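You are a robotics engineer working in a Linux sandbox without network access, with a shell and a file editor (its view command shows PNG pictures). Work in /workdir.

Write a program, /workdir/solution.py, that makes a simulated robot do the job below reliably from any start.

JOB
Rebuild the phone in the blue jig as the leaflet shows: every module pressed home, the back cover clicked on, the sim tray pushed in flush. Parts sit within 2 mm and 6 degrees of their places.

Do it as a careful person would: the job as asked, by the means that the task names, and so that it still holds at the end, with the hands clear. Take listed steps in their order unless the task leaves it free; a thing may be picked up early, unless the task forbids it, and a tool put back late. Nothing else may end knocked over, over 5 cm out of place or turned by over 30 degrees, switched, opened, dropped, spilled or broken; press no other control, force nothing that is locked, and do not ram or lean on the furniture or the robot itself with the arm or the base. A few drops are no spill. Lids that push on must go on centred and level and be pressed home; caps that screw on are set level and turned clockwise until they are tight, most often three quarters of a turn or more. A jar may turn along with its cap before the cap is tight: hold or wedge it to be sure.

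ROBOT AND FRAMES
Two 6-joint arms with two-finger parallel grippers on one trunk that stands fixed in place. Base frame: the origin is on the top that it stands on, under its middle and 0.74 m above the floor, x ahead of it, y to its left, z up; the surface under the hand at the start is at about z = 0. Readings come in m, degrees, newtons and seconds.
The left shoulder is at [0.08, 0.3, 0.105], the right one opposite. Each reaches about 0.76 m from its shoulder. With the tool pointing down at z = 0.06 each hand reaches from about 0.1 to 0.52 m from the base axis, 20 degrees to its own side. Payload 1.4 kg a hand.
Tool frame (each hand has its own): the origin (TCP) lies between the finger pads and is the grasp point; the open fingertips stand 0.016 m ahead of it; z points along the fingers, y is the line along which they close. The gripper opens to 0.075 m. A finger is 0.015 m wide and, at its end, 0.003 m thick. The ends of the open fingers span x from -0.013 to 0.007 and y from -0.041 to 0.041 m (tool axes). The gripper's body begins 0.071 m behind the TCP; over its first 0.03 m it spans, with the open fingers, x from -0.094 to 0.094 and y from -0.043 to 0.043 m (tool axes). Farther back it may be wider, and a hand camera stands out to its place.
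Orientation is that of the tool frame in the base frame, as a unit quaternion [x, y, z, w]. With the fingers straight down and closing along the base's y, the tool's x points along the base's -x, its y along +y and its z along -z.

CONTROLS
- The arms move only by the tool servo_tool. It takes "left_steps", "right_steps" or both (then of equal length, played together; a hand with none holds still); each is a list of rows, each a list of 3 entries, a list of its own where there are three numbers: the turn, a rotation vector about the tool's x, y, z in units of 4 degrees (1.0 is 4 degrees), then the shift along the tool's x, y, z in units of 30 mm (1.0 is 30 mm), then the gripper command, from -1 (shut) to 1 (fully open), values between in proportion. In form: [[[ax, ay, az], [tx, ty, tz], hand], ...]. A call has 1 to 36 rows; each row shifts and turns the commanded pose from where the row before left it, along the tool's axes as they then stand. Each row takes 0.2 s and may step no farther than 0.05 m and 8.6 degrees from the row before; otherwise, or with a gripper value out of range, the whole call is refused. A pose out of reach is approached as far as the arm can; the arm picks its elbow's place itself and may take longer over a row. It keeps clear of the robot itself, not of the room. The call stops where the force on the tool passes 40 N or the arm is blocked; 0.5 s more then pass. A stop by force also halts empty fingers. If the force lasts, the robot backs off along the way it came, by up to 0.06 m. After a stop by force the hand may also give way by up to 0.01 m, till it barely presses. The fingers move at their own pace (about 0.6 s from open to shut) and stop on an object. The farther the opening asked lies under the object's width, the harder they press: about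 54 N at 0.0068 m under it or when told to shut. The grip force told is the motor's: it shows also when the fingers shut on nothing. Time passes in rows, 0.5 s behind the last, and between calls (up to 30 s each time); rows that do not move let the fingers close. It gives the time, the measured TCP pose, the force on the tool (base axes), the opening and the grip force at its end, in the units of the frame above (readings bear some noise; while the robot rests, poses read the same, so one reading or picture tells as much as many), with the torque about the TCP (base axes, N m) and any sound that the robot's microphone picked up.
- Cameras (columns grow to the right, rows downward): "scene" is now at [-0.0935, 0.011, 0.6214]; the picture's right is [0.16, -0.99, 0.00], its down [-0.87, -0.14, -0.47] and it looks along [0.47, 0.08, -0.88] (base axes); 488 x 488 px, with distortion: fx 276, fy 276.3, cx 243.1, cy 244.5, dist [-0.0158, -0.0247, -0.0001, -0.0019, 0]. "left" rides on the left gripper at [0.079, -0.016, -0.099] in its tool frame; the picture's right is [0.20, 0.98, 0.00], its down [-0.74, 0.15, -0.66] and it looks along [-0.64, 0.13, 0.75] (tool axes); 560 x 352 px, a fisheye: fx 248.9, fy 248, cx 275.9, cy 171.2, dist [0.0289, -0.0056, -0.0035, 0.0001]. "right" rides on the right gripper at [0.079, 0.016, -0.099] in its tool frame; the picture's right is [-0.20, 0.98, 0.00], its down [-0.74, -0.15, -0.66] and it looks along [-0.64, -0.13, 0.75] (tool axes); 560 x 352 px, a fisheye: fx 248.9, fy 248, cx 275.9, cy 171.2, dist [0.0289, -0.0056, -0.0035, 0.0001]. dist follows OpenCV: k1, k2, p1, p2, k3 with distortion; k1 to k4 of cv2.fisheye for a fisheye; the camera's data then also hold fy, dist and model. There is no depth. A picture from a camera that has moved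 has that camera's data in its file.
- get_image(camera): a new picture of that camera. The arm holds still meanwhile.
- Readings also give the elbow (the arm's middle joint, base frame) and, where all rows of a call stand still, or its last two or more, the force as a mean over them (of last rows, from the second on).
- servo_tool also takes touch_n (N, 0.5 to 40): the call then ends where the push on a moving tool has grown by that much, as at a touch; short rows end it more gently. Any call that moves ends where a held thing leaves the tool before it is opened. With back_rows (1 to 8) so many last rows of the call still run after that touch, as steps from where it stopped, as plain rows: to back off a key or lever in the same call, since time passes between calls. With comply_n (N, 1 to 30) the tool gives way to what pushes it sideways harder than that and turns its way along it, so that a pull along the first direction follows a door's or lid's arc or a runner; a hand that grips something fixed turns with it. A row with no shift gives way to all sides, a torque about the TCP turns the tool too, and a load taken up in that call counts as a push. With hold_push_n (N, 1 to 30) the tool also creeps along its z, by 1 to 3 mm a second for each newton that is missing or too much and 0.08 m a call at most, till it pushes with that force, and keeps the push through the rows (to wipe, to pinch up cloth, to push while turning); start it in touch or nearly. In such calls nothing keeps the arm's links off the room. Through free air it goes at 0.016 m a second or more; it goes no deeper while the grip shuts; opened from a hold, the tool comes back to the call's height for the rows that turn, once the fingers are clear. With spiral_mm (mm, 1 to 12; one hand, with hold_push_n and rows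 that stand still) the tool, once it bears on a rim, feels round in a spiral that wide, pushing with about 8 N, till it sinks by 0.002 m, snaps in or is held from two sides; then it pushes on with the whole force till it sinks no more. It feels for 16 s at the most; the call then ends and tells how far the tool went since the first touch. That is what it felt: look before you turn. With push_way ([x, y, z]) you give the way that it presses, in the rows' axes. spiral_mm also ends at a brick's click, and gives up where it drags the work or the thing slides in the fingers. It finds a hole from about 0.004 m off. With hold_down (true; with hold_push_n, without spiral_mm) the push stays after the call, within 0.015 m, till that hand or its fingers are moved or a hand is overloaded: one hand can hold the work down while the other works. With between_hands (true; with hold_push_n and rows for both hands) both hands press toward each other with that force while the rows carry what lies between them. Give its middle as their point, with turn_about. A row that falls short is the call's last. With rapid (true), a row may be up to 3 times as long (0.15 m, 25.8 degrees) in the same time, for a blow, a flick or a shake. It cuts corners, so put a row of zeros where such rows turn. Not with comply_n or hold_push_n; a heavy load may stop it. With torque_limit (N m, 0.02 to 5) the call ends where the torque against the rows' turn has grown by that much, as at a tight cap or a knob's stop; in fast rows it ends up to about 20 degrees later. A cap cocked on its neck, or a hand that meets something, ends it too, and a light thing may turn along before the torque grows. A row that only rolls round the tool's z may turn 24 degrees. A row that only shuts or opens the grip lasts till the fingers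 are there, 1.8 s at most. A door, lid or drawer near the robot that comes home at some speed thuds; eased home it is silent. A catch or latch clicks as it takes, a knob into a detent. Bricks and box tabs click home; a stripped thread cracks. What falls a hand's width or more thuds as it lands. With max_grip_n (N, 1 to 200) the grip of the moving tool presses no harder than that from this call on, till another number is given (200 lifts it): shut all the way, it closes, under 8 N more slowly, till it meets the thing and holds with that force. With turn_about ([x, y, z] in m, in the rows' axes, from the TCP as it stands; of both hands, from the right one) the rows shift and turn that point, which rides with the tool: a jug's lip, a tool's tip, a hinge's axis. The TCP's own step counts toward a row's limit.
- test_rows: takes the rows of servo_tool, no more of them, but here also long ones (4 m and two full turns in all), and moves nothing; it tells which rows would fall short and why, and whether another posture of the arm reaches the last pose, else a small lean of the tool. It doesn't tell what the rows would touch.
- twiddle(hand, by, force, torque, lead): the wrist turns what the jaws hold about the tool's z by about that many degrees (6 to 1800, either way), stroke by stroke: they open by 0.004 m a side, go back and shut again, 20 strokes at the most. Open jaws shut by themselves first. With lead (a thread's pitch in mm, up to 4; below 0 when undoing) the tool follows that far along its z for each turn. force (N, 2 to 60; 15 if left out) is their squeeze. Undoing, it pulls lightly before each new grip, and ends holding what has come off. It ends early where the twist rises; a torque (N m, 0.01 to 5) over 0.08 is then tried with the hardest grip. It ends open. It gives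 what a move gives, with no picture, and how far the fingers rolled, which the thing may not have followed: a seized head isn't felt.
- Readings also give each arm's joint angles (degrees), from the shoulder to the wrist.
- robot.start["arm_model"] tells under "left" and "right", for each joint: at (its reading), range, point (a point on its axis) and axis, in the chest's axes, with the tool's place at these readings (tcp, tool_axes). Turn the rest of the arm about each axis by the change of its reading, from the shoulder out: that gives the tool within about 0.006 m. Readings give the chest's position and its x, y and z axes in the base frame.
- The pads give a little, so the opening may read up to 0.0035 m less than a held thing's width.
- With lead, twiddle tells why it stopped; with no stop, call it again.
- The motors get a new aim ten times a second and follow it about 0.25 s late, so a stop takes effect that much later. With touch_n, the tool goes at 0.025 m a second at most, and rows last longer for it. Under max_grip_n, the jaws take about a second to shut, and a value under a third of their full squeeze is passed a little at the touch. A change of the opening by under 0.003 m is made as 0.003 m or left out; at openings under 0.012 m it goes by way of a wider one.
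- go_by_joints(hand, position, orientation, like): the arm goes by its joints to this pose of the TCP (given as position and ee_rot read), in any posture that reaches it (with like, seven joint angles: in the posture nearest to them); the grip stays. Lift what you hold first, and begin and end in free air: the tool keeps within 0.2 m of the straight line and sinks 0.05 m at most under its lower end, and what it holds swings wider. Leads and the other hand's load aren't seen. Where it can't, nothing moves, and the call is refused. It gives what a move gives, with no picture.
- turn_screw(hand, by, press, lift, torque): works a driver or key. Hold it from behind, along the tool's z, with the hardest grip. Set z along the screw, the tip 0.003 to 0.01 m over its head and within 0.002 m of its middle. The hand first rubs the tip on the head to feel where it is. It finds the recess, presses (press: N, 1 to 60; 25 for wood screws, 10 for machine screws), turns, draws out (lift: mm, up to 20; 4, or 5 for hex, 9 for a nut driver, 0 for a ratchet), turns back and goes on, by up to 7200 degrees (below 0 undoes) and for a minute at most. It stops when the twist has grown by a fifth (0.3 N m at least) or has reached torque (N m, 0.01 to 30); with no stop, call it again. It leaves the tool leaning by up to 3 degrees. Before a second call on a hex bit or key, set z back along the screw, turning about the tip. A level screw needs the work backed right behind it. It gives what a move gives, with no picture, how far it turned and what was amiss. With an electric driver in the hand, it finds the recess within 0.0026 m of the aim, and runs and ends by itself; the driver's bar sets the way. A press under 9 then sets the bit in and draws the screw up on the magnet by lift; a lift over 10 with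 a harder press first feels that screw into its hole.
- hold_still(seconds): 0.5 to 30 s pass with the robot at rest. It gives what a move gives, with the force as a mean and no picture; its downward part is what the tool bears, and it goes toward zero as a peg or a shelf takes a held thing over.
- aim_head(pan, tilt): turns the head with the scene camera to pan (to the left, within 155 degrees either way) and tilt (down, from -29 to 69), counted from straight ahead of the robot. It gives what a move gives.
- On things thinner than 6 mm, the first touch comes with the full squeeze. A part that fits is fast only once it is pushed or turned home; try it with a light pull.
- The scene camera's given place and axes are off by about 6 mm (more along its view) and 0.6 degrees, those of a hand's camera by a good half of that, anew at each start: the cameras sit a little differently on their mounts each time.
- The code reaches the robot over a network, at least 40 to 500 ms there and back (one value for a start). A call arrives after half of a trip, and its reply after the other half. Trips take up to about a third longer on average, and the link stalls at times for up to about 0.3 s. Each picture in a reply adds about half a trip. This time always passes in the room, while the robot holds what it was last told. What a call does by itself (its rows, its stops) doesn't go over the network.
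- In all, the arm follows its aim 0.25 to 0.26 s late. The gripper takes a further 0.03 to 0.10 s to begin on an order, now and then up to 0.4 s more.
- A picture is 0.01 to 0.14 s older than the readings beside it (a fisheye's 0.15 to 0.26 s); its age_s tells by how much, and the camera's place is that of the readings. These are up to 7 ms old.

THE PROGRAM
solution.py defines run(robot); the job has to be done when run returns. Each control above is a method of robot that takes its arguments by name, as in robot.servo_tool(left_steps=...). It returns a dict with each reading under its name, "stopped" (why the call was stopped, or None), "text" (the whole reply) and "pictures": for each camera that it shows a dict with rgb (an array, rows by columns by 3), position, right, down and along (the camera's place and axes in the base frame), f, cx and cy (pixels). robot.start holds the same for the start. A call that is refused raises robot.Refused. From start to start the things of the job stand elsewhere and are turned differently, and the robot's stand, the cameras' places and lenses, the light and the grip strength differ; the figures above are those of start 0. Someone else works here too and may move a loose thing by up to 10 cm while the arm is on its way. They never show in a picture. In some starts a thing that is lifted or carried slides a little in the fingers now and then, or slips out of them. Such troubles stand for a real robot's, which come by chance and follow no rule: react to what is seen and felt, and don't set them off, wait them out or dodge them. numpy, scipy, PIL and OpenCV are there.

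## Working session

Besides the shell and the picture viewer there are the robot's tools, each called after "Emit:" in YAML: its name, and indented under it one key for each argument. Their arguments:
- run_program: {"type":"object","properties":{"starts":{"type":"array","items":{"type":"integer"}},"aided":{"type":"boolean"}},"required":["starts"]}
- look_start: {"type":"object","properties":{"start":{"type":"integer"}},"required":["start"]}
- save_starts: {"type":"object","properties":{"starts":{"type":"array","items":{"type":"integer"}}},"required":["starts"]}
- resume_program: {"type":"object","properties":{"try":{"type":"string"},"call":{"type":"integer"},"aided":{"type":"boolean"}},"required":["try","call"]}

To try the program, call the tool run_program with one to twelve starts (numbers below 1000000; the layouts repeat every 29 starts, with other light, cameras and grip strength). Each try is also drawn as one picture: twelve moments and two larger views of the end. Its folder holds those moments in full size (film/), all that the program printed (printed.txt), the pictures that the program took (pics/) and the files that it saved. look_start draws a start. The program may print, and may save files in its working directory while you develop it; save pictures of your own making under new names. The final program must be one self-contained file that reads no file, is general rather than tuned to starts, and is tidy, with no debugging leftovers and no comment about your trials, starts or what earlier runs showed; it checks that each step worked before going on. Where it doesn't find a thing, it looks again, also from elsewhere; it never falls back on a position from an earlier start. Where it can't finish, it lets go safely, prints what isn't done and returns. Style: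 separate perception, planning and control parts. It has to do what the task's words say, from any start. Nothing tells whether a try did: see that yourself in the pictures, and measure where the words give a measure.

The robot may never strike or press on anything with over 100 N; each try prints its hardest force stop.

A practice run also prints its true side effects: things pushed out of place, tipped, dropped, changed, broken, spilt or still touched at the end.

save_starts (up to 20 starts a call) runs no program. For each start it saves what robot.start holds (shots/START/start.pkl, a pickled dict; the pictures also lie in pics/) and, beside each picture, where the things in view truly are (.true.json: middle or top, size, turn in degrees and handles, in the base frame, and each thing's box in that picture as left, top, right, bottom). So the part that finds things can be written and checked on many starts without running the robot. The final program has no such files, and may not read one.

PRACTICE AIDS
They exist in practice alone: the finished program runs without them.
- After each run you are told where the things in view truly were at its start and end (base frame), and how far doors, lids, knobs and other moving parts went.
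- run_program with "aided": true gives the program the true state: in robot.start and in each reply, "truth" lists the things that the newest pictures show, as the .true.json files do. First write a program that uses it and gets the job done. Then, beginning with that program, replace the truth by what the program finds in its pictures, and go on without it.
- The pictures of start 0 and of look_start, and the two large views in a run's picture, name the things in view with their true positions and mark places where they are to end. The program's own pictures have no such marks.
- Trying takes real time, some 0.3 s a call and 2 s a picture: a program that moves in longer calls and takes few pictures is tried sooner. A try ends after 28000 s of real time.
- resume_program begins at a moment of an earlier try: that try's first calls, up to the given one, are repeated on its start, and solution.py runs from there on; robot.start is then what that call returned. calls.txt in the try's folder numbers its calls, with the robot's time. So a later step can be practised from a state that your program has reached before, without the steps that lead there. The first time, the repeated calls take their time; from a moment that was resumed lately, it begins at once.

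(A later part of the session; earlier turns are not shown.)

Emit:
run_program:
  starts: [269,270,271,272,273,274]
  aided: true

```text
start 269: the program ran to its end; ended at 457 s after 201 calls; force stops 0; side effects: none; picture: runs/049_start269/film.png
truly, at the start (base frame, m): earpiece middle [0.276, 0.186, 0.017], turned -83.0 degrees; vibration motor middle [0.347, -0.177, 0.017], turned -94.0 degrees; phone battery middle [0.289, -0.147, 0.017], turned -94.0 degrees; loaded sim tray middle [0.222, 0.153, 0.015], turned -83.0 degrees; main board middle [0.168, 0.205, 0.016], turned -83.0 degrees; shield plate middle [0.165, 0.146, 0.015], turned -83.0 degrees; radio shield middle [0.281, 0.148, 0.015], turned -83.0 degrees; small camera middle [0.272, 0.223, 0.018], turned -83.0 degrees; port board middle [0.285, -0.213, 0.016], turned -94.0 degrees; loudspeaker middle [0.344, -0.217, 0.017], turned -94.0 degrees; link strip middle [0.393, -0.175, 0.017], turned -94.0 degrees; back cover middle [0.126, -0.066, 0.004], turned 69.0 degrees; thumb nut middle [0.418, 0.39, 0.015], turned 90.0 degrees; beeper middle [0.362, 0.394, 0.014], turned -90.0 degrees; coin battery middle [0.332, 0.394, 0.016], turned -90.0 degrees; module rest middle [0.333, -0.174, 0.007], turned -94.0 degrees
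truly, at the end (base frame, m): vibration motor middle [0.347, -0.177, 0.017], turned -94.0 degrees; phone battery middle [0.289, -0.147, 0.017], turned -94.0 degrees; loaded sim tray middle [0.204, 0.012, 0.001], turned -3.0 degrees; main board middle [0.344, 0.353, 0.005], turned 68.0 degrees; shield plate middle [0.165, 0.146, 0.015], turned -83.0 degrees; radio shield middle [0.281, 0.148, 0.015], turned -83.0 degrees; port board middle [0.285, -0.213, 0.016], turned -94.0 degrees; loudspeaker middle [0.344, -0.217, 0.017], turned -94.0 degrees; link strip middle [0.393, -0.175, 0.017], turned -94.0 degrees; back cover middle [0.126, -0.066, 0.004], turned 69.0 degrees; socket clamp middle [0.272, 0.408, 0.016], turned -90.0 degrees; coin battery middle [0.332, 0.394, 0.016], turned -90.0 degrees; beeper middle [0.362, 0.394, 0.014], turned -90.0 degrees; chip rest middle [0.308, 0.44, 0.01], turned -90.0 degrees; flash drive middle [0.324, 0.458, 0.016], turned -90.0 degrees; hard disk middle [0.36, 0.47, 0.056], turned 0.0 degrees

start 270: the program crashed; ended at 334 s after 140 calls; force stops 0; side effects: none; picture: runs/049_start270/film.png
truly, at the start (base frame, m): earpiece middle [0.351, 0.277, 0.017], turned -99.0 degrees; vibration motor middle [0.416, -0.094, 0.017], turned -81.0 degrees; phone battery middle [0.353, -0.078, 0.017], turned -81.0 degrees; loaded sim tray middle [0.29, 0.26, 0.015], turned -99.0 degrees; main board middle [0.252, 0.324, 0.016], turned -99.0 degrees; shield plate middle [0.234, 0.269, 0.015], turned -99.0 degrees; radio shield middle [0.346, 0.24, 0.015], turned -99.0 degrees; large camera middle [0.315, 0.321, 0.018], turned -99.0 degrees; small camera middle [0.357, 0.315, 0.018], turned -99.0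 degrees; port board middle [0.364, -0.143, 0.016], turned -81.0 degrees; loudspeaker middle [0.422, -0.134, 0.017], turned -81.0 degrees; link strip middle [0.461, -0.081, 0.017], turned -81.0 degrees; back cover middle [0.443, 0.152, 0.004], turned 4.0 degrees; board rest middle [0.292, 0.288, 0.008], turned -99.0 degrees; thumb nut middle [0.418, 0.44, 0.015], turned 90.0 degrees; beeper middle [0.362, 0.444, 0.014], turned -90.0 degrees
truly, at the end (base frame, m): earpiece middle [0.351, 0.277, 0.017], turned -99.0 degrees; vibration motor middle [0.416, -0.094, 0.017], turned -81.0 degrees; phone battery middle [0.236, 0.016, 0.003], turned -81.0 degrees; loaded sim tray middle [0.29, 0.26, 0.015], turned -99.0 degrees; main board middle [0.205, 0.097, 0.002], turned 162.0 degrees; shield plate middle [0.234, 0.269, 0.015], turned -99.0 degrees; radio shield middle [0.346, 0.24, 0.015], turned -99.0 degrees; large camera middle [0.315, 0.321, 0.018], turned -99.0 degrees; small camera middle [0.357, 0.315, 0.018], turned -99.0 degrees; port board middle [0.364, -0.143, 0.016], turned -81.0 degrees; loudspeaker middle [0.422, -0.134, 0.017], turned -81.0 degrees; link strip middle [0.461, -0.081, 0.017], turned -81.0 degrees; back cover middle [0.443, 0.152, 0.004], turned 4.0 degrees; open phone frame middle [0.318, 0.07, 0.026], turned -90.0 degrees; module rest middle [0.402, -0.094, 0.007], turned -81.0 degrees; board rest middle [0.292, 0.288, 0.008], turned -99.0 degrees
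Traceback (most recent call last):
  File "solution.py", line 2403, in run
    try: main(robot)
         ~~~~^^^^^^^
  File "solution.py", line 2464, in main
    if tilt_of(S.place_of(part)) > 90: break
               ~~~~~~~~~~^^^^^^
  File "solution.py", line 1167, in place_of
    return self.estimate.place(self.parts[part].holder) @ self.parts[part].pose
           ~~~~~~~~~~~~~~~~~~~^^^^^^^^^^^^^^^^^^^^^^^^^
  File "solution.py", line 984, in place
    return flat_pose(*(self.state if state is None else state)[self.slots[fixture]])
TypeError: flat_pose() takes from 2 to 4 positional arguments but 24 were given

start 271: the program ran to its end; ended at 515 s after 170 calls; force stops 0; side effects: none; picture: runs/049_start271/film.png
truly, at the start (base frame, m): earpiece middle [0.389, 0.171, 0.017], turned -103.0 degrees; vibration motor middle [0.287, -0.19, 0.017], turned -115.0 degrees; phone battery middle [0.244, -0.141, 0.017], turned -115.0 degrees; loaded sim tray middle [0.327, 0.159, 0.015], turned -103.0 degrees; main board middle [0.294, 0.226, 0.016], turned -103.0 degrees; shield plate middle [0.271, 0.172, 0.015], turned -103.0 degrees; radio shield middle [0.38, 0.134, 0.015], turned -103.0 degrees; large camera middle [0.357, 0.217, 0.018], turned -103.0 degrees; small camera middle [0.398, 0.208, 0.018], turned -103.0 degrees; port board middle [0.216, -0.201, 0.016], turned -115.0 degrees; loudspeaker middle [0.269, -0.226, 0.017], turned -115.0 degrees; link strip middle [0.331, -0.204, 0.017], turned -115.0 degrees; back cover middle [0.424, -0.008, 0.004], turned 87.0 degrees; thumb nut middle [0.418, 0.39, 0.015], turned 90.0 degrees; beeper middle [0.362, 0.394, 0.014], turned -90.0 degrees; coin battery middle [0.332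, 0.394, 0.016], turned -90.0 degrees
truly, at the end (base frame, m): earpiece middle [0.389, 0.171, 0.017], turned -103.0 degrees; vibration motor middle [0.287, -0.19, 0.017], turned -115.0 degrees; phone battery middle [0.155, 0.094, 0.003], turned 0.0 degrees; loaded sim tray middle [0.327, 0.159, 0.015], turned -103.0 degrees; main board middle [0.294, 0.226, 0.016], turned -103.0 degrees; shield plate middle [0.271, 0.172, 0.015], turned -103.0 degrees; radio shield middle [0.38, 0.134, 0.015], turned -103.0 degrees; large camera middle [0.357, 0.217, 0.018], turned -103.0 degrees; small camera middle [0.398, 0.208, 0.018], turned -103.0 degrees; port board middle [0.216, -0.201, 0.016], turned -115.0 degrees; loudspeaker middle [0.269, -0.226, 0.017], turned -115.0 degrees; link strip middle [0.331, -0.204, 0.017], turned -115.0 degrees; back cover middle [0.424, -0.008, 0.004], turned 87.0 degrees; socket clamp middle [0.272, 0.408, 0.016], turned -90.0 degrees; chip rest middle [0.308, 0.44, 0.01], turned -90.0 degrees; processor middle [0.266, 0.48, 0.017], turned -90.0 degrees

start 272: the program ran to its end; ended at 407 s after 221 calls; force stops 0; side effects: none; picture: runs/049_start272/film.png
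truly, at the start (base frame, m): earpiece middle [0.406, 0.268, 0.017], turned -96.0 degrees; vibration motor middle [0.3, -0.104, 0.017], turned -73.0 degrees; phone battery middle [0.235, -0.097, 0.017], turned -73.0 degrees; loaded sim tray middle [0.345, 0.248, 0.015], turned -96.0 degrees; main board middle [0.305, 0.31, 0.016], turned -96.0 degrees; shield plate middle [0.289, 0.254, 0.015], turned -96.0 degrees; radio shield middle [0.402, 0.23, 0.015], turned -96.0 degrees; large camera middle [0.368, 0.31, 0.018], turned -96.0 degrees; small camera middle [0.41, 0.305, 0.018], turned -96.0 degrees; port board middle [0.256, -0.16, 0.016], turned -73.0 degrees; loudspeaker middle [0.312, -0.142, 0.017], turned -73.0 degrees; link strip middle [0.342, -0.084, 0.017], turned -73.0 degrees; back cover middle [0.436, 0.061, 0.004], turned 19.0 degrees; board rest middle [0.346, 0.276, 0.008], turned -96.0 degrees; open phone frame middle [0.318, 0.12, 0.026], turned -90.0 degrees; thumb nut middle [0.418, 0.49, 0.015], turned 90.0 degrees
truly, at the end (base frame, m): vibration motor middle [0.3, -0.104, 0.017], turned -73.0 degrees; phone battery middle [0.235, -0.097, 0.017], turned -73.0 degrees; loaded sim tray middle [0.229, 0.147, 0.001], turned 178.0 degrees; main board middle [0.305, 0.31, 0.016], turned -96.0 degrees; shield plate middle [0.215, 0.07, 0.002], turned -89.0 degrees; port board middle [0.256, -0.16, 0.016], turned -73.0 degrees; loudspeaker middle [0.312, -0.142, 0.017], turned -73.0 degrees; link strip middle [0.342, -0.084, 0.017], turned -73.0 degrees; back cover middle [0.436, 0.061, 0.004], turned 19.0 degrees; board rest middle [0.346, 0.276, 0.008], turned -96.0 degrees; socket clamp middle [0.272, 0.508, 0.016], turned -90.0 degrees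; coin battery middle [0.332, 0.494, 0.016], turned -90.0 degrees; open phone frame middle [0.318, 0.12, 0.026], turned -90.0 degrees; beeper middle [0.362, 0.494, 0.014], turned -90.0 degrees; chip rest middle [0.308, 0.54, 0.01], turned -90.0 degrees; module rest middle [0.286, -0.106, 0.007], turned -73.0 degrees

start 273: the program ran to its end; ended at 529 s after 221 calls; force stops 0; side effects: none; picture: runs/049_start273/film.png
truly, at the start (base frame, m): earpiece middle [0.343, 0.232, 0.017], turned -106.0 degrees; vibration motor middle [0.34, -0.211, 0.017], turned -98.0 degrees; phone battery middle [0.284, -0.177, 0.017], turned -98.0 degrees; loaded sim tray middle [0.28, 0.224, 0.015], turned -106.0 degrees; main board middle [0.251, 0.293, 0.016], turned -106.0 degrees; shield plate middle [0.225, 0.24, 0.015], turned -106.0 degrees; radio shield middle [0.332, 0.196, 0.015], turned -106.0 degrees; large camera middle [0.313, 0.281, 0.018], turned -106.0 degrees; small camera middle [0.353, 0.269, 0.018], turned -106.0 degrees; port board middle [0.276, -0.243, 0.016], turned -98.0 degrees; loudspeaker middle [0.334, -0.251, 0.017], turned -98.0 degrees; link strip middle [0.386, -0.212, 0.017], turned -98.0 degrees; back cover middle [0.418, 0.081, 0.004], turned -79.0 degrees; thumb nut middle [0.418, 0.39, 0.015], turned 90.0 degrees; beeper middle [0.362, 0.394, 0.014], turned -90.0 degrees; coin battery middle [0.332, 0.394, 0.016], turned -90.0 degrees
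truly, at the end (base frame, m): earpiece middle [0.343, 0.232, 0.017], turned -106.0 degrees; vibration motor middle [0.34, -0.211, 0.017], turned -98.0 degrees; phone battery middle [0.284, -0.177, 0.017], turned -98.0 degrees; loaded sim tray middle [0.231, 0.124, 0.001], turned -30.0 degrees; main board middle [0.465, 0.228, 0.002], turned 9.0 degrees; shield plate middle [0.225, 0.24, 0.015], turned -106.0 degrees; radio shield middle [0.332, 0.196, 0.015], turned -106.0 degrees; large camera middle [0.313, 0.281, 0.018], turned -106.0 degrees; small camera middle [0.353, 0.269, 0.018], turned -106.0 degrees; port board middle [0.276, -0.243, 0.016], turned -98.0 degrees; loudspeaker middle [0.334, -0.251, 0.017], turned -98.0 degrees; link strip middle [0.386, -0.212, 0.017], turned -98.0 degrees; back cover middle [0.42, 0.08, 0.004], turned -79.0 degrees; socket clamp middle [0.272, 0.408, 0.016], turned -90.0 degrees; board rest middle [0.286, 0.251, 0.008], turned -106.0 degrees; coin battery middle [0.332, 0.394, 0.016], turned -90.0 degrees

start 274: the program ran to its end; ended at 574 s after 218 calls; force stops 0; side effects: none; picture: runs/049_start274/film.png
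truly, at the start (base frame, m): earpiece middle [0.307, 0.218, 0.017], turned -108.0 degrees; vibration motor middle [0.389, -0.185, 0.017], turned -64.0 degrees; phone battery middle [0.324, -0.189, 0.017], turned -64.0 degrees; loaded sim tray middle [0.244, 0.212, 0.015], turned -108.0 degrees; main board middle [0.217, 0.281, 0.016], turned -108.0 degrees; shield plate middle [0.19, 0.229, 0.015], turned -108.0 degrees; radio shield middle [0.296, 0.182, 0.015], turned -108.0 degrees; large camera middle [0.279, 0.267, 0.018], turned -108.0 degrees; small camera middle [0.319, 0.254, 0.018], turned -108.0 degrees; port board middle [0.354, -0.247, 0.016], turned -64.0 degrees; loudspeaker middle [0.407, -0.221, 0.017], turned -64.0 degrees; link strip middle [0.427, -0.159, 0.017], turned -64.0 degrees; back cover middle [0.428, 0.081, 0.004], turned -74.0 degrees; thumb nut middle [0.418, 0.39, 0.015], turned 90.0 degrees; beeper middle [0.362, 0.394, 0.014], turned -90.0 degrees; coin battery middle [0.332, 0.394, 0.016], turned -90.0 degrees
truly, at the end (base frame, m): earpiece middle [0.307, 0.218, 0.017], turned -108.0 degrees; vibration motor middle [0.389, -0.185, 0.017], turned -64.0 degrees; phone battery middle [0.242, 0.085, 0.003], turned 149.0 degrees; loaded sim tray middle [0.244, 0.212, 0.015], turned -108.0 degrees; main board middle [0.173, 0.008, 0.002], turned 40.0 degrees; shield plate middle [0.19, 0.229, 0.015], turned -108.0 degrees; radio shield middle [0.296, 0.182, 0.015], turned -108.0 degrees; large camera middle [0.279, 0.267, 0.018], turned -108.0 degrees; small camera middle [0.319, 0.254, 0.018], turned -108.0 degrees; port board middle [0.354, -0.247, 0.016], turned -64.0 degrees; loudspeaker middle [0.407, -0.221, 0.017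], turned -64.0 degrees; link strip middle [0.427, -0.159, 0.017], turned -64.0 degrees; back cover middle [0.428, 0.081, 0.004], turned -74.0 degrees; socket clamp middle [0.272, 0.408, 0.016], turned -90.0 degrees; board rest middle [0.251, 0.239, 0.008], turned -108.0 degrees; coin battery middle [0.332, 0.394, 0.016], turned -90.0 degrees
```

```bash
cd /workdir; for d in runs/049*; do echo $d; grep -h "^TURN\|OUTCOME\|TROUBLE" $d/log.txt | sed -E 's/\[[^]]*\] [0-9.]+ tip/tip/; s/array//g' | cut -c1-150; done; python dev/t88.py 049; cat src/e_estimate.py | sed -n 1,75p
```

```text
runs/049_start269
TURN left 3 tip [220.    80.    67.75] [ 0.   -0.77 -0.64] tilt 62.000000000000014
TURN left 3 tip [200.    80.    69.86] [ 0.   -0.77 -0.64] tilt 117.99999999999999
OUTCOME sim tray 0 0 (([205.,  43.,   1.]), 1.0, 0, ([0., 2.]))
TURN left 3 tip [354.02 205.    58.4 ] [ 0.66 -0.38 -0.64] tilt 62.000000000000036
TURN left 3 tip [354.02 175.    60.73] [ 0.5   0.29 -0.82] tilt 120.00000000000001
OUTCOME main board 0 0 (([419., 209.,   2.]), -66.0, 0, ([0., 3.]))
TURN left 4 tip [200.   80.   76.1] [ 0.   -0.77 -0.64] tilt 62.000000000000014
TURN left 3 tip [200.    80.    69.81] [ 0.   -0.77 -0.64] tilt 117.99999999999999
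TROUBLE the left hand did not get through: stopped in row 3 (left hand): the held thing left the tool; the commanded pose is now the measured one
TURN left 4 tip [325.   264.02  88.43] [ 0.38  0.66 -0.64] tilt 61.99999999999997
TURN left 3 tip [340.   280.    59.95] [-0.    0.77 -0.64] tilt 118.00000000000001
OUTCOME main board 0 0 (([344., 353.,   5.]), 158.0, 8, ([ 0., 10.]))
runs/049_start270
TURN left 3 tip [220.  100.   58.4] [ 0.   -0.77 -0.64] tilt 62.00000000000002
TURN left 4 tip [174.02 125.    69.57] [ 0.66 -0.38 -0.64] tilt 117.99999999999999
TROUBLE the left hand did not get through: out of reach
TROUBLE2 the left hand did not get through: stopped in row 11 (left hand): the held thing left the tool; the commanded pose is now the measured one
TURN right 2 tip [200.     0.    70.63] [ 0.    0.77 -0.64] tilt 62.00000000000002
TURN left 2 tip [220.   80.   72.2] [ 0.   -0.77 -0.64] tilt 62.000000000000014
TURN left 2 tip [220.    80.    72.17] [ 0.   -0.77 -0.64] tilt 62.00000000000002
runs/049_start271
TURN right 2 tip [174.02  -5.    70.63] [ 0.66  0.38 -0.64] tilt 62.000000000000036
TURN right 3 tip [174.02  -5.    70.08] [ 0.66  0.38 -0.64] tilt 117.99999999999999
OUTCOME battery 0 180 (([215.,  19.,   3.]), -137.0, 180, ([0., 6.]))
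TURN right 2 tip [174.02  -5.    72.18] [ 0.66  0.38 -0.64] tilt 117.99999999999996
OUTCOME battery 1 180 (([217.,  28.,   3.]), -100.0, 180, ([0., 6.]))
TURN right 2 tip [174.02  -5.    72.22] [ 0.66  0.38 -0.64] tilt 117.99999999999999
OUTCOME battery 2 180 (([233.,  30.,   3.]), 121.0, 180, ([0., 6.]))
TURN right 2 tip [180.    90.    54.41] [ 0.87  0.   -0.5 ] tilt 85.00000000000003
OUTCOME battery 3 0 (([155.,  94.,   3.]), 90.0, 0, ([0., 6.]))
runs/049_start272
TROUBLE no hand can take the shield plate where it lies
TURN left 3 tip [235.   115.98  67.75] [-0.38 -0.66 -0.64] tilt 61.99999999999997
TURN left 3 tip [215.   195.98  69.84] [-0.38 -0.66 -0.64] tilt 118.00000000000001
OUTCOME sim tray 0 0 (([194., 159.,   1.]), -33.0, 0, ([0., 2.]))
TURN left 2 tip [220.   120.    73.64] [ 0.   -0.77 -0.64] tilt 62.00000000000002
TURN left 2 tip [220.   120.    75.35] [ 0.   -0.77 -0.64] tilt 117.99999999999999
OUTCOME shield plate 0 0 (([215.,  70.,   2.]), 1.0, 0, ([0., 3.]))
TURN left 3 tip [450.   190.    69.83] [ 0.77  0.   -0.64] tilt 62.00000000000002
TURN left 3 tip [190.   150.    70.73] [ 0.57  0.   -0.82] tilt 120.00000000000001
OUTCOME sim tray 0 0 (([229., 147.,   1.]), -92.0, 0, ([0., 2.]))
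runs/049_start273
TURN left 3 tip [220.    80.    67.75] [ 0.   -0.77 -0.64] tilt 62.00000000000002
TURN left 4 tip [220.    80.    75.87] [ 0.   -0.77 -0.64] tilt 117.99999999999999
OUTCOME sim tray 0 180 (([217.,  38.,   1.]), -91.0, 180, ([0., 2.]))
TURN left 3 tip [220.    80.    69.79] [ 0.   -0.77 -0.64] tilt 117.99999999999999
TROUBLE the fingers missed the sim tray
TURN left 3 tip [200.  -40.   58.4] [ 0.   -0.77 -0.64] tilt 62.00000000000002
TURN left 4 tip [200.   -90.    63.45] [ 0.91  0.   -0.42] tilt 80.0
OUTCOME main board 0 0 (([172., -91.,   2.]), 0.0, 0, ([0., 3.]))
TURN left 3 tip [194.02 145.    69.85] [ 0.66 -0.38 -0.64] tilt 117.99999999999999
OUTCOME sim tray 0 0 (([231., 124.,   1.]), 60.0, 0, ([0., 2.]))
TURN right 3 tip [174.02 -65.    60.46] [ 0.66  0.38 -0.64] tilt 62.00000000000002
TURN left 4 tip [460.   250.    63.45] [ 0.45  0.78 -0.42] tilt 79.99999999999999
OUTCOME main board 0 0 (([465., 228.,   2.]), 99.0, 0, ([0., 3.]))
runs/049_start274
TURN left 3 tip [200.   80.   58.4] [ 0.   -0.77 -0.64] tilt 62.00000000000002
TURN left 3 tip [200.    80.    60.47] [ 0.   -0.77 -0.64] tilt 62.000000000000014
TURN left 4 tip [200.   80.   69.5] [ 0.   -0.77 -0.64] tilt 117.99999999999999
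OUTCOME main board 0 0 (([173.,   8.,   2.]), 130.0, 0, ([0., 3.]))
TURN right 2 tip [180.    80.    70.63] [ 0.    0.77 -0.64] tilt 62.00000000000002
TURN left 2 tip [174.02 125.    72.25] [ 0.66 -0.38 -0.64] tilt 62.000000000000014
TURN left 2 tip [174.02 125.    72.19] [ 0.66 -0.38 -0.64] tilt 62.00000000000002
TURN left 2 tip [174.02 125.    73.09] [ 0.66 -0.38 -0.64] tilt 117.99999999999999
OUTCOME battery 0 0 (([242.,  85.,   3.]), -121.0, 180, ([0., 6.]))
049_start269 15 loaded sim t tilt 62 foot 61 -> 180 fwd 41 side 0 pitch 51 xup -0.8 width 30
049_start269 36 loaded sim t tilt 118 foot 61 -> 0 fwd 40 side 1 pitch 51 xup -0.8 width 29
049_start269 60 main board tilt 61 foot 44 -> 180 fwd 74 side 2 pitch 51 xup -0.8 width 53
049_start269 89 main board tilt 121 foot 47 -> 0 fwd 63 side -5 pitch 36 xup 0.6 width 53
049_start269 118 loaded sim t tilt 62 foot 63 -> 180 fwd 68 side 2 pitch 51 xup -0.8 width 15
049_start269 163 main board tilt 61 foot 48 -> 180 fwd 60 side -43 pitch 49 xup 0.8 width 31
049_start269 192 main board tilt 119 foot 47 -> 8 fwd 70 side -9 pitch 49 xup 0.8 width 53
049_start270 15 main board tilt 61 foot 45 -> 180 fwd 74 side 3 pitch 51 xup -0.8 width 53
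049_start270 62 phone batter tilt 62 foot 48 -> 3 fwd 49 side 4 pitch 48 xup -0.7 width 42
049_start270 92 phone batter tilt 60 foot 50 -> 0 fwd 61 side -6 pitch 51 xup -0.8 width 42
049_start270 129 phone batter tilt 62 foot 49 -> 0 fwd 62 side -26 pitch 51 xup -0.8 width 42
049_start271 16 phone batter tilt 61 foot 50 -> 180 fwd 54 side 3 pitch 48 xup -0.7 width 42
049_start271 47 phone batter tilt 119 foot 52 -> 180 fwd 52 side 4 pitch 48 xup -0.7 width 46
049_start271 85 phone batter tilt 118 foot 51 -> 180 fwd 55 side -3 pitch 48 xup -0.7 width 42
049_start271 118 phone batter tilt 118 foot 51 -> 177 fwd 71 side 0 pitch 48 xup -0.7 width 42
049_start271 156 phone batter tilt 86 foot 24 -> 0 fwd -27 side 0 pitch 59 xup 0.9 width 42
049_start272 56 loaded sim t tilt 63 foot 64 -> 180 fwd 32 side 0 pitch 50 xup 0.8 width 29
049_start272 86 loaded sim t tilt 118 foot 63 -> 0 fwd 36 side -1 pitch 50 xup 0.8 width 29
049_start272 112 shield plate tilt 62 foot 66 -> 180 fwd 42 side 0 pitch 50 xup -0.8 width 26
049_start272 137 shield plate tilt 118 foot 65 -> 0 fwd 45 side 1 pitch 49 xup -0.8 width 25
049_start272 168 loaded sim t tilt 61 foot 61 -> 180 fwd 35 side 0 pitch 50 xup -0.8 width 29
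049_start272 209 loaded sim t tilt 121 foot 63 -> 0 fwd 37 side -2 pitch 35 xup 0.6 width 29
049_start273 16 loaded sim t tilt 62 foot 62 -> 180 fwd 36 side 11 pitch 51 xup -0.8 width 30
049_start273 37 loaded sim t tilt 118 foot 61 -> 180 fwd 40 side 0 pitch 50 xup -0.8 width 15
049_start273 88 main board tilt 61 foot 41 -> 179 fwd 70 side 3 pitch 51 xup -0.8 width 53
049_start273 124 main board tilt 80 foot 16 -> 0 fwd -33 side 1 pitch 64 xup 0.9 width 31
049_start273 149 loaded sim t tilt 118 foot 61 -> 0 fwd 42 side 0 pitch 50 xup -0.8 width 29
049_start273 174 main board tilt 62 foot 44 -> 180 fwd 81 side 3 pitch 51 xup -0.8 width 53
049_start273 208 main board tilt 81 foot 17 -> 0 fwd -21 side 16 pitch 64 xup 0.9 width 31
049_start274 17 main board tilt 61 foot 44 -> 0 fwd 36 side -15 pitch 51 xup -0.8 width 53
049_start274 41 main board tilt 61 foot 45 -> 180 fwd 76 side 3 pitch 51 xup -0.8 width 53
049_start274 81 main board tilt 118 foot 44 -> 0 fwd 69 side 25 pitch 51 xup -0.8 width 31
049_start274 103 phone batter tilt 61 foot 48 -> 1 fwd 65 side 2 pitch 51 xup -0.8 width 42
049_start274 127 phone batter tilt 62 foot 48 -> 178 fwd 75 side -2 pitch 48 xup -0.7 width 42
049_start274 160 phone batter tilt 119 foot 51 -> 180 fwd 73 side -0 pitch 48 xup -0.7 width 42
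049_start274 197 phone batter tilt 118 foot 49 -> 179 fwd 75 side -2 pitch 48 xup -0.7 width 42


# ----------------------------------------------------------------------------
# Perception: where the arms and the fixtures truly are.
# ----------------------------------------------------------------------------

class Chain:
    """The joints of one arm, as the robot describes them. Works on stacks of angles."""

    ELBOW_UP = (0, 20, 95, 65, 90, 0)

    def __init__(self, model, chest):
        self.used = np.linalg.norm(model["axis"], axis=1) > 0.5
        self.at, self.limits = (np.array(model[key], float)[self.used] for key in ("at", "range"))
        self.points = (np.array(model["point"])[self.used] + chest) * 1000
        self.axes = np.array(model["axis"])[self.used]
        self.axes /= np.linalg.norm(self.axes, axis=1, keepdims=True)
        self.screws = np.zeros((6, 4, 4))
        self.screws[:, :3, :3] = np.cross(np.eye(3), self.axes[:, None])
        self.screws[:, :3, 3] = np.cross(self.points, self.axes)
        self.tool = np.eye(4)
        self.tool[:3, :3] = Rotation.from_matrix(np.transpose(model["tool_axes"])).as_matrix()
        self.tool[:3, 3] = np.add(model["tcp"], chest) * 1000
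        self.roll_centre = pose(carry(inverse(self.tool), self.points[5]) * (1, 1, 0))

    def links(self, angles):
        frames = [np.broadcast_to(np.eye(4), np.shape(angles)[:-1] + (4, 4))]
        for screw, turn in zip(self.screws, np.moveaxis(np.radians(angles - self.at), -1, 0)[..., None, None]):
            frames.append(frames[-1] @ (np.eye(4) + np.sin(turn) * screw + (1 - np.cos(turn)) * (screw @ screw)))
        return frames

    def forward(self, angles):
        return self.links(angles)[-1] @ self.tool

    def wrist(self, angles):
        return (self.links(angles)[4] @ [*self.points[4], 1])[..., :3]

    def solve(self, goals, seed=None):
        """Angles that put the tool at the goals, limits aside; nan where there are none."""
        shape, goals = np.shape(goals)[:-2], np.reshape(goals, (-1, 4, 4))
        angles = np.zeros((len(goals), 6)) + (self.ELBOW_UP if seed is None else seed)
        if seed is None:
            reach = goals[:, :3, 3] - self.points[0]
            angles[:, 0] = self.axes[0, 2] * np.degrees(np.arctan2(reach[:, 1], reach[:, 0]))
            left = turn_of(np.linalg.inv(self.forward(angles)) @ goals)
            angles[:, 5] = left @ self.tool[:3, :3].T @ self.axes[5]
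        for _ in range(20):
            frames = self.links(angles)
            tool = frames[-1] @ self.tool
            error = np.c_[goals[:, :3, 3] - tool[:, :3, 3], turn_of(goals @ np.linalg.inv(tool))]
            if abs(error).max() < 1e-4:
                break
            columns = []
            for frame, point, axis in zip(frames, self.points, self.axes):
                axis, lever = frame[:, :3, :3] @ axis, tool[:, :3, 3] - (frame @ [*point, 1])[:, :3]
                columns.append(np.c_[np.radians(np.cross(axis, lever)), axis])
            slope = np.stack(columns, 1)
            normal = slope @ slope.transpose(0, 2, 1) + 1e-4 * np.eye(6)
            step = np.linalg.solve(normal, slope @ error[..., None])[..., 0]
            angles += step / np.maximum(abs(step).max(1, keepdims=True) / 25, 1)
        angles[abs(error).max(1) > 0.05] = np.nan
        return wrap(angles).reshape(shape + (6,))

    def room(self, angles):
        """Degrees to the nearest joint limit."""
        return np.nan_to_num(np.minimum(angles - self.limits[:, 0], self.limits[:, 1] - angles).min(-1), nan=-180)


class Estimate:
    """Kalman filter over the arms' errors and the fixtures' places. An arm has joint
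    offsets, a shifted foot, a shifted tip, and play that changes with each move."""

    ARM_DOUBT = np.r_[[1.5] * 3, [2.5] * 3, 3, 3, 3, 0.8, 0.8, 0.3, 1.5, 1.5, 1.5, 0.4, 0.4, 0.4]
    PLAY = np.array([0.5, 0.5, 0.3, 0.18, 0.18, 0.18])
    MOST_SURPRISE = 8.0
```

```bash
cd /workdir; grep -n -B8 -A12 "^TROUBLE " runs/049_start270/log.txt | cut -c1-190; echo; grep -n -B22 "^OUTCOME battery" runs/049_start274/log.txt | cut -c1-260
```

```text
74-   #41 picture 12 left
75-L12 mai m0.87 s1.2 jump [ 0.3 -0.   0.1] tip [3.9 3.3 2.8] TRUE [204.  27.   2.] -145 tilt 180
76-   #42 servo left rows 4 {'max_grip_n': 15.0} t=113.2 F=[-0.1, -1.9, -0.2] op=31.3 gf=16.7 
77-held off [ 0.76 -0.   -0.18  0.    0.11  0.  ]
78-   #43 servo left rows 4  t=114.6 F=[0.3, 0.0, -0.7] op=31.0 gf=16.4 
79-== @43 set_down main board  wall 170
80-   #44 servo left rows 7  t=116.7 F=[-0.3, -0.5, -0.2] op=31.0 gf=16.0 
81-   #45 servo left rows 21  t=120.3 F=[0.7, -0.3, 0.5] op=31.0 gf=16.3 NOTE ["left hand out of reach, approached as far as the arm can: row 15 (row 15: the arm would meet the robot's body;
82:TROUBLE the left hand did not get through: out of reach
83-== @45 recover main board wall 176
84-   #46 servo left rows 4 {'max_grip_n': 15.0} t=121.8 F=[0.2, -1.1, 0.2] op=31.0 gf=16.5 
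85-== @46 set_down main board  wall 177
86-   #47 servo left rows 17  t=125.7 F=[-0.4, -0.8, 0.1] op=0.0 gf=25.5 NOTE ['stopped in row 11 (left hand): the held thing left the tool; the commanded pose is now the measured one']
87-TROUBLE2 the left hand did not get through: stopped in row 11 (left hand): the held thing left the tool; the commanded pose is now the measured one
88-== @47 turn_over battery  wall 181
89-   #48 servo left rows 19  t=132.0 F=[-0.6, 0.6, -0.6] op=0.0 gf=25.5 
90-   #49 test right hand would fall short: row 14, 15, 16, 17 (row 14: the arm would meet the robot's body; short by 0.018 m and 0.0 degrees; no clear posture reach
91-   #50 test every row is in reach
92-TURN right 2 [   0.      4.7    -1.03 -120.95 -120.95  -12.71] 6.575 tip [200.     0.    70.63] [ 0.    0.77 -0.64] tilt 62.00000000000002
93-== @50 pick battery right yaw -90 pitch -12 cost 1.2 wall 187
94-   #51 servo right rows 14  t=135.8 F=[-1.2, -1.1, -0.4] op=55.1 gf=0.0 

321-   #203 picture 48 left
322-search []
323-   #204 test every row is in reach
324-   #205 servo left rows 14  t=520.8 F=[-0.2, -0.6, -0.2] op=74.9 gf=0.0 
325-   #206 picture 49 left
326-search [(np.float64(1.42), array([239.,  88.,   3.]), 0, 180), (np.float64(1.4), array([239.,  88.,   3.]), 0, 180), (np.float64(1.25), array([239.,  92.,   3.]), -29, 0), (np.float64(1.2), array([227.,  88.,  28.]), -178, 169), (np.float64(1.15), array([2
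327-== @206 confirm battery  wall 771
328-   #207 servo left rows 9  t=528.5 F=[2.5, -0.2, 2.4] op=74.9 gf=0.1 
329-   #208 test every row is in reach
330-   #209 servo right rows 27  t=534.9 F=[-1.3, -4.9, -0.5] op=74.9 gf=0.1 
331-   #210 picture 50 right
332-confirm [(np.float64(1.67), array([234.,  91.,   3.]), 60, 0), (np.float64(1.39), array([239.,  88.,   3.]), 0, 180), (np.float64(1.36), array([239.,  88.,   3.]), 0, 180), (np.float64(1.36), array([239.,  88.,   3.]), 0, 180)]
333-   #211 servo right rows 27  t=545.7 F=[-0.5, -0.4, -1.9] op=74.9 gf=0.0 
334-   #212 test every row is in reach
335-   #213 servo left rows 15  t=549.6 F=[-1.5, 3.6, -1.3] op=74.9 gf=0.0 
336-   #214 picture 51 left
337-confirm [(np.float64(1.42), array([234.,  91.,   3.]), 60, 0), (np.float64(1.41), array([234.,  91.,   3.]), 60, 0), (np.float64(1.21), array([239.,  88.,   3.]), 0, 180), (np.float64(1.21), array([239.,  88.,   3.]), 0, 180), (np.float64(1.2), array([239.
338-   #215 test every row is in reach
339-   #216 servo left rows 14  t=560.3 F=[-2.0, 0.0, 0.3] op=74.9 gf=0.0 
340-   #217 picture 52 left
341-confirm [(np.float64(1.43), array([234.,  91.,   3.]), 60, 0), (np.float64(1.42), array([234.,  91.,   3.]), 60, 0), (np.float64(1.42), array([234.,  91.,   3.]), 60, 0), (np.float64(1.23), array([239.,  88.,   3.]), 0, 180), (np.float64(1.23), array([239.
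342-NOTE battery battery [234.  91.   3.] 60 tilt 0 TRUE (array([242.,  85.,   3.]), -121.0, 180, array([0., 6.]))
343:OUTCOME battery 0 0 (array([242.,  85.,   3.]), -121.0, 180, array([0., 6.]))
```

```bash
cd /workdir; ls runs/049_start274/pics | tail -12; python - <<'E'
import cv2,glob,numpy as np
fs=sorted(glob.glob('/workdir/runs/049_start274/pics/*.png'))
print(len(fs))
fs=[f for f in fs if any(f.split('/')[-1].startswith('%03d'%n) for n in (49,50,51,52))]
ims=[cv2.imread(f) for f in fs][:4]
cv2.imwrite('/tmp/a.png',np.vstack([np.hstack(ims[:2]),np.hstack(ims[2:4])]))
E
```

```text
227_left.json
227_left.png
240_left.json
240_left.png
243_left.json
243_left.png
248_right.json
248_right.png
252_left.json
252_left.png
255_left.json
255_left.png
55Traceback (most recent call last):
  File "<stdin>", line 6, in <module>
    return _nx.concatenate(arrs, 1, dtype=dtype, casting=casting)
           ~~~~~~~~~~~~~~~^^^^^^^^^^^^^^^^^^^^^^^^^^^^^^^^^^^^^^^
ValueError: need at least one array to concatenate
```

View /tmp/a.png

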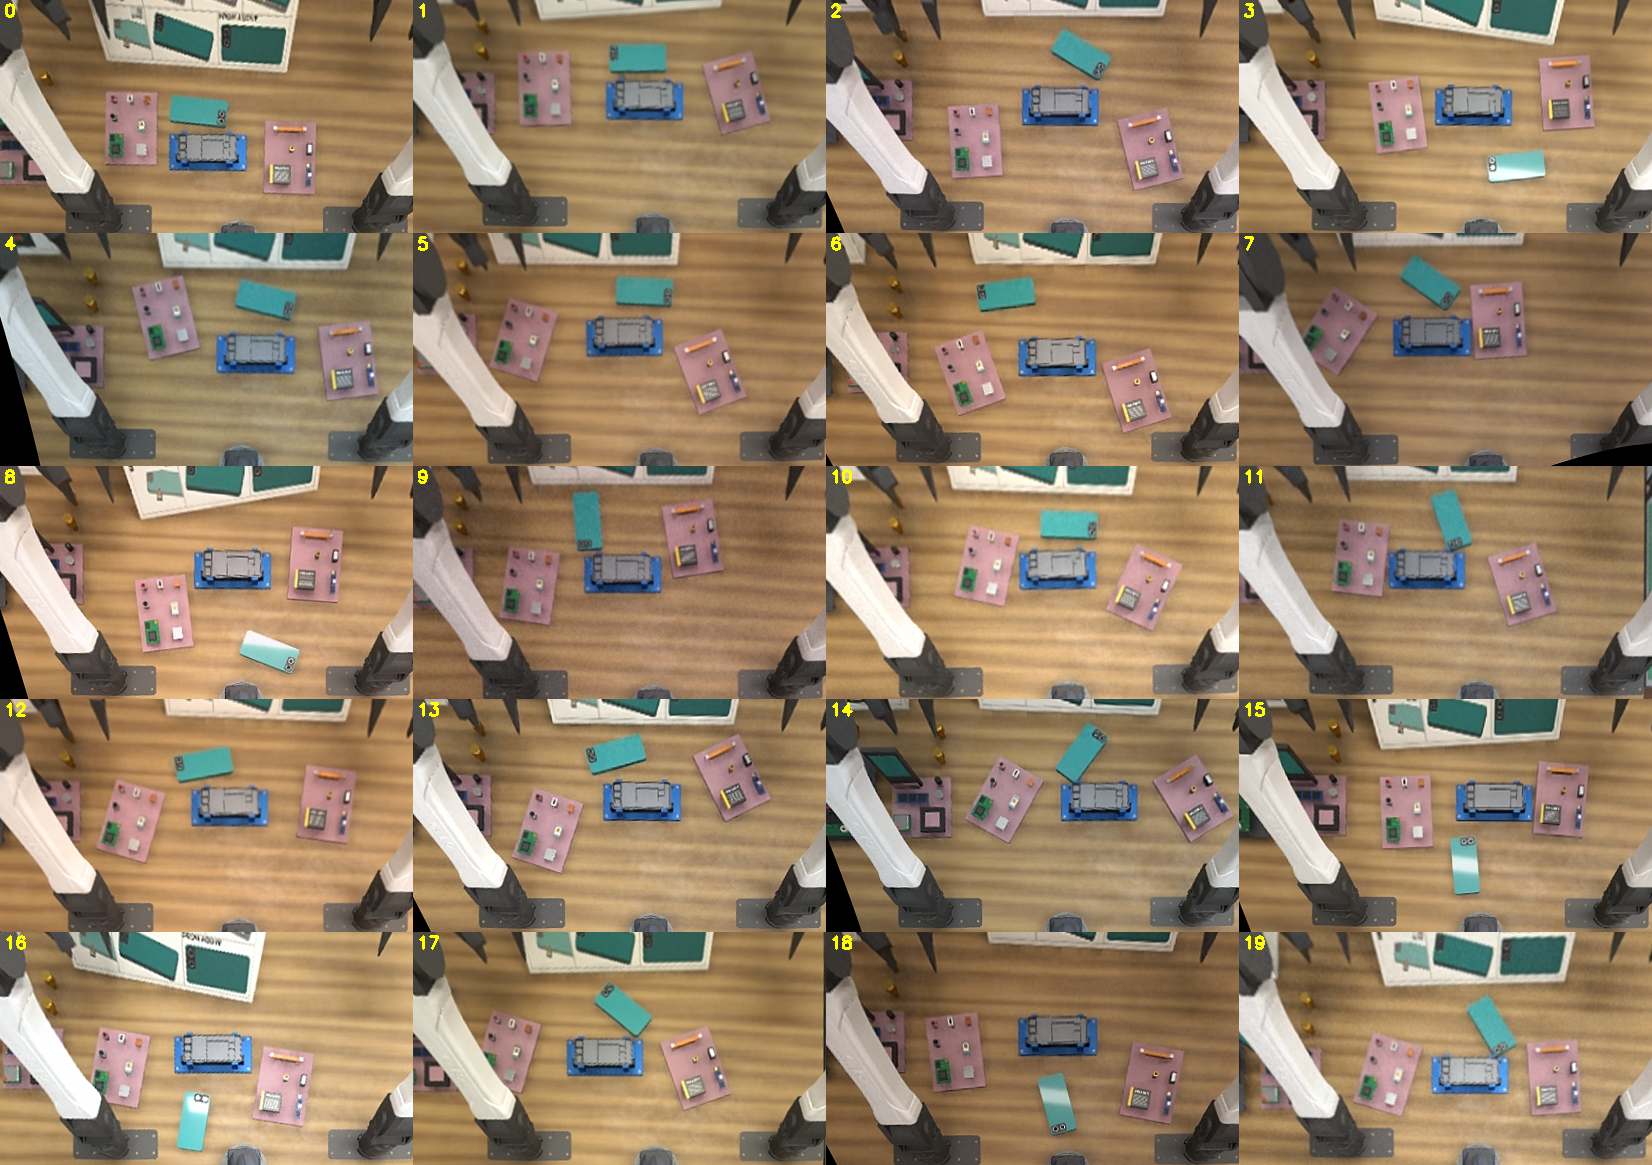

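```bash
cd /workdir; python - <<'E'
import cv2,glob,numpy as np
fs=sorted(glob.glob('/workdir/runs/049_start274/pics/*.png'))[-4:]
ims=[cv2.imread(f) for f in fs]
cv2.imwrite('/tmp/b.png',np.vstack([np.hstack(ims[:2]),np.hstack(ims[2:4])]))
E
```

```text
(no output)
```

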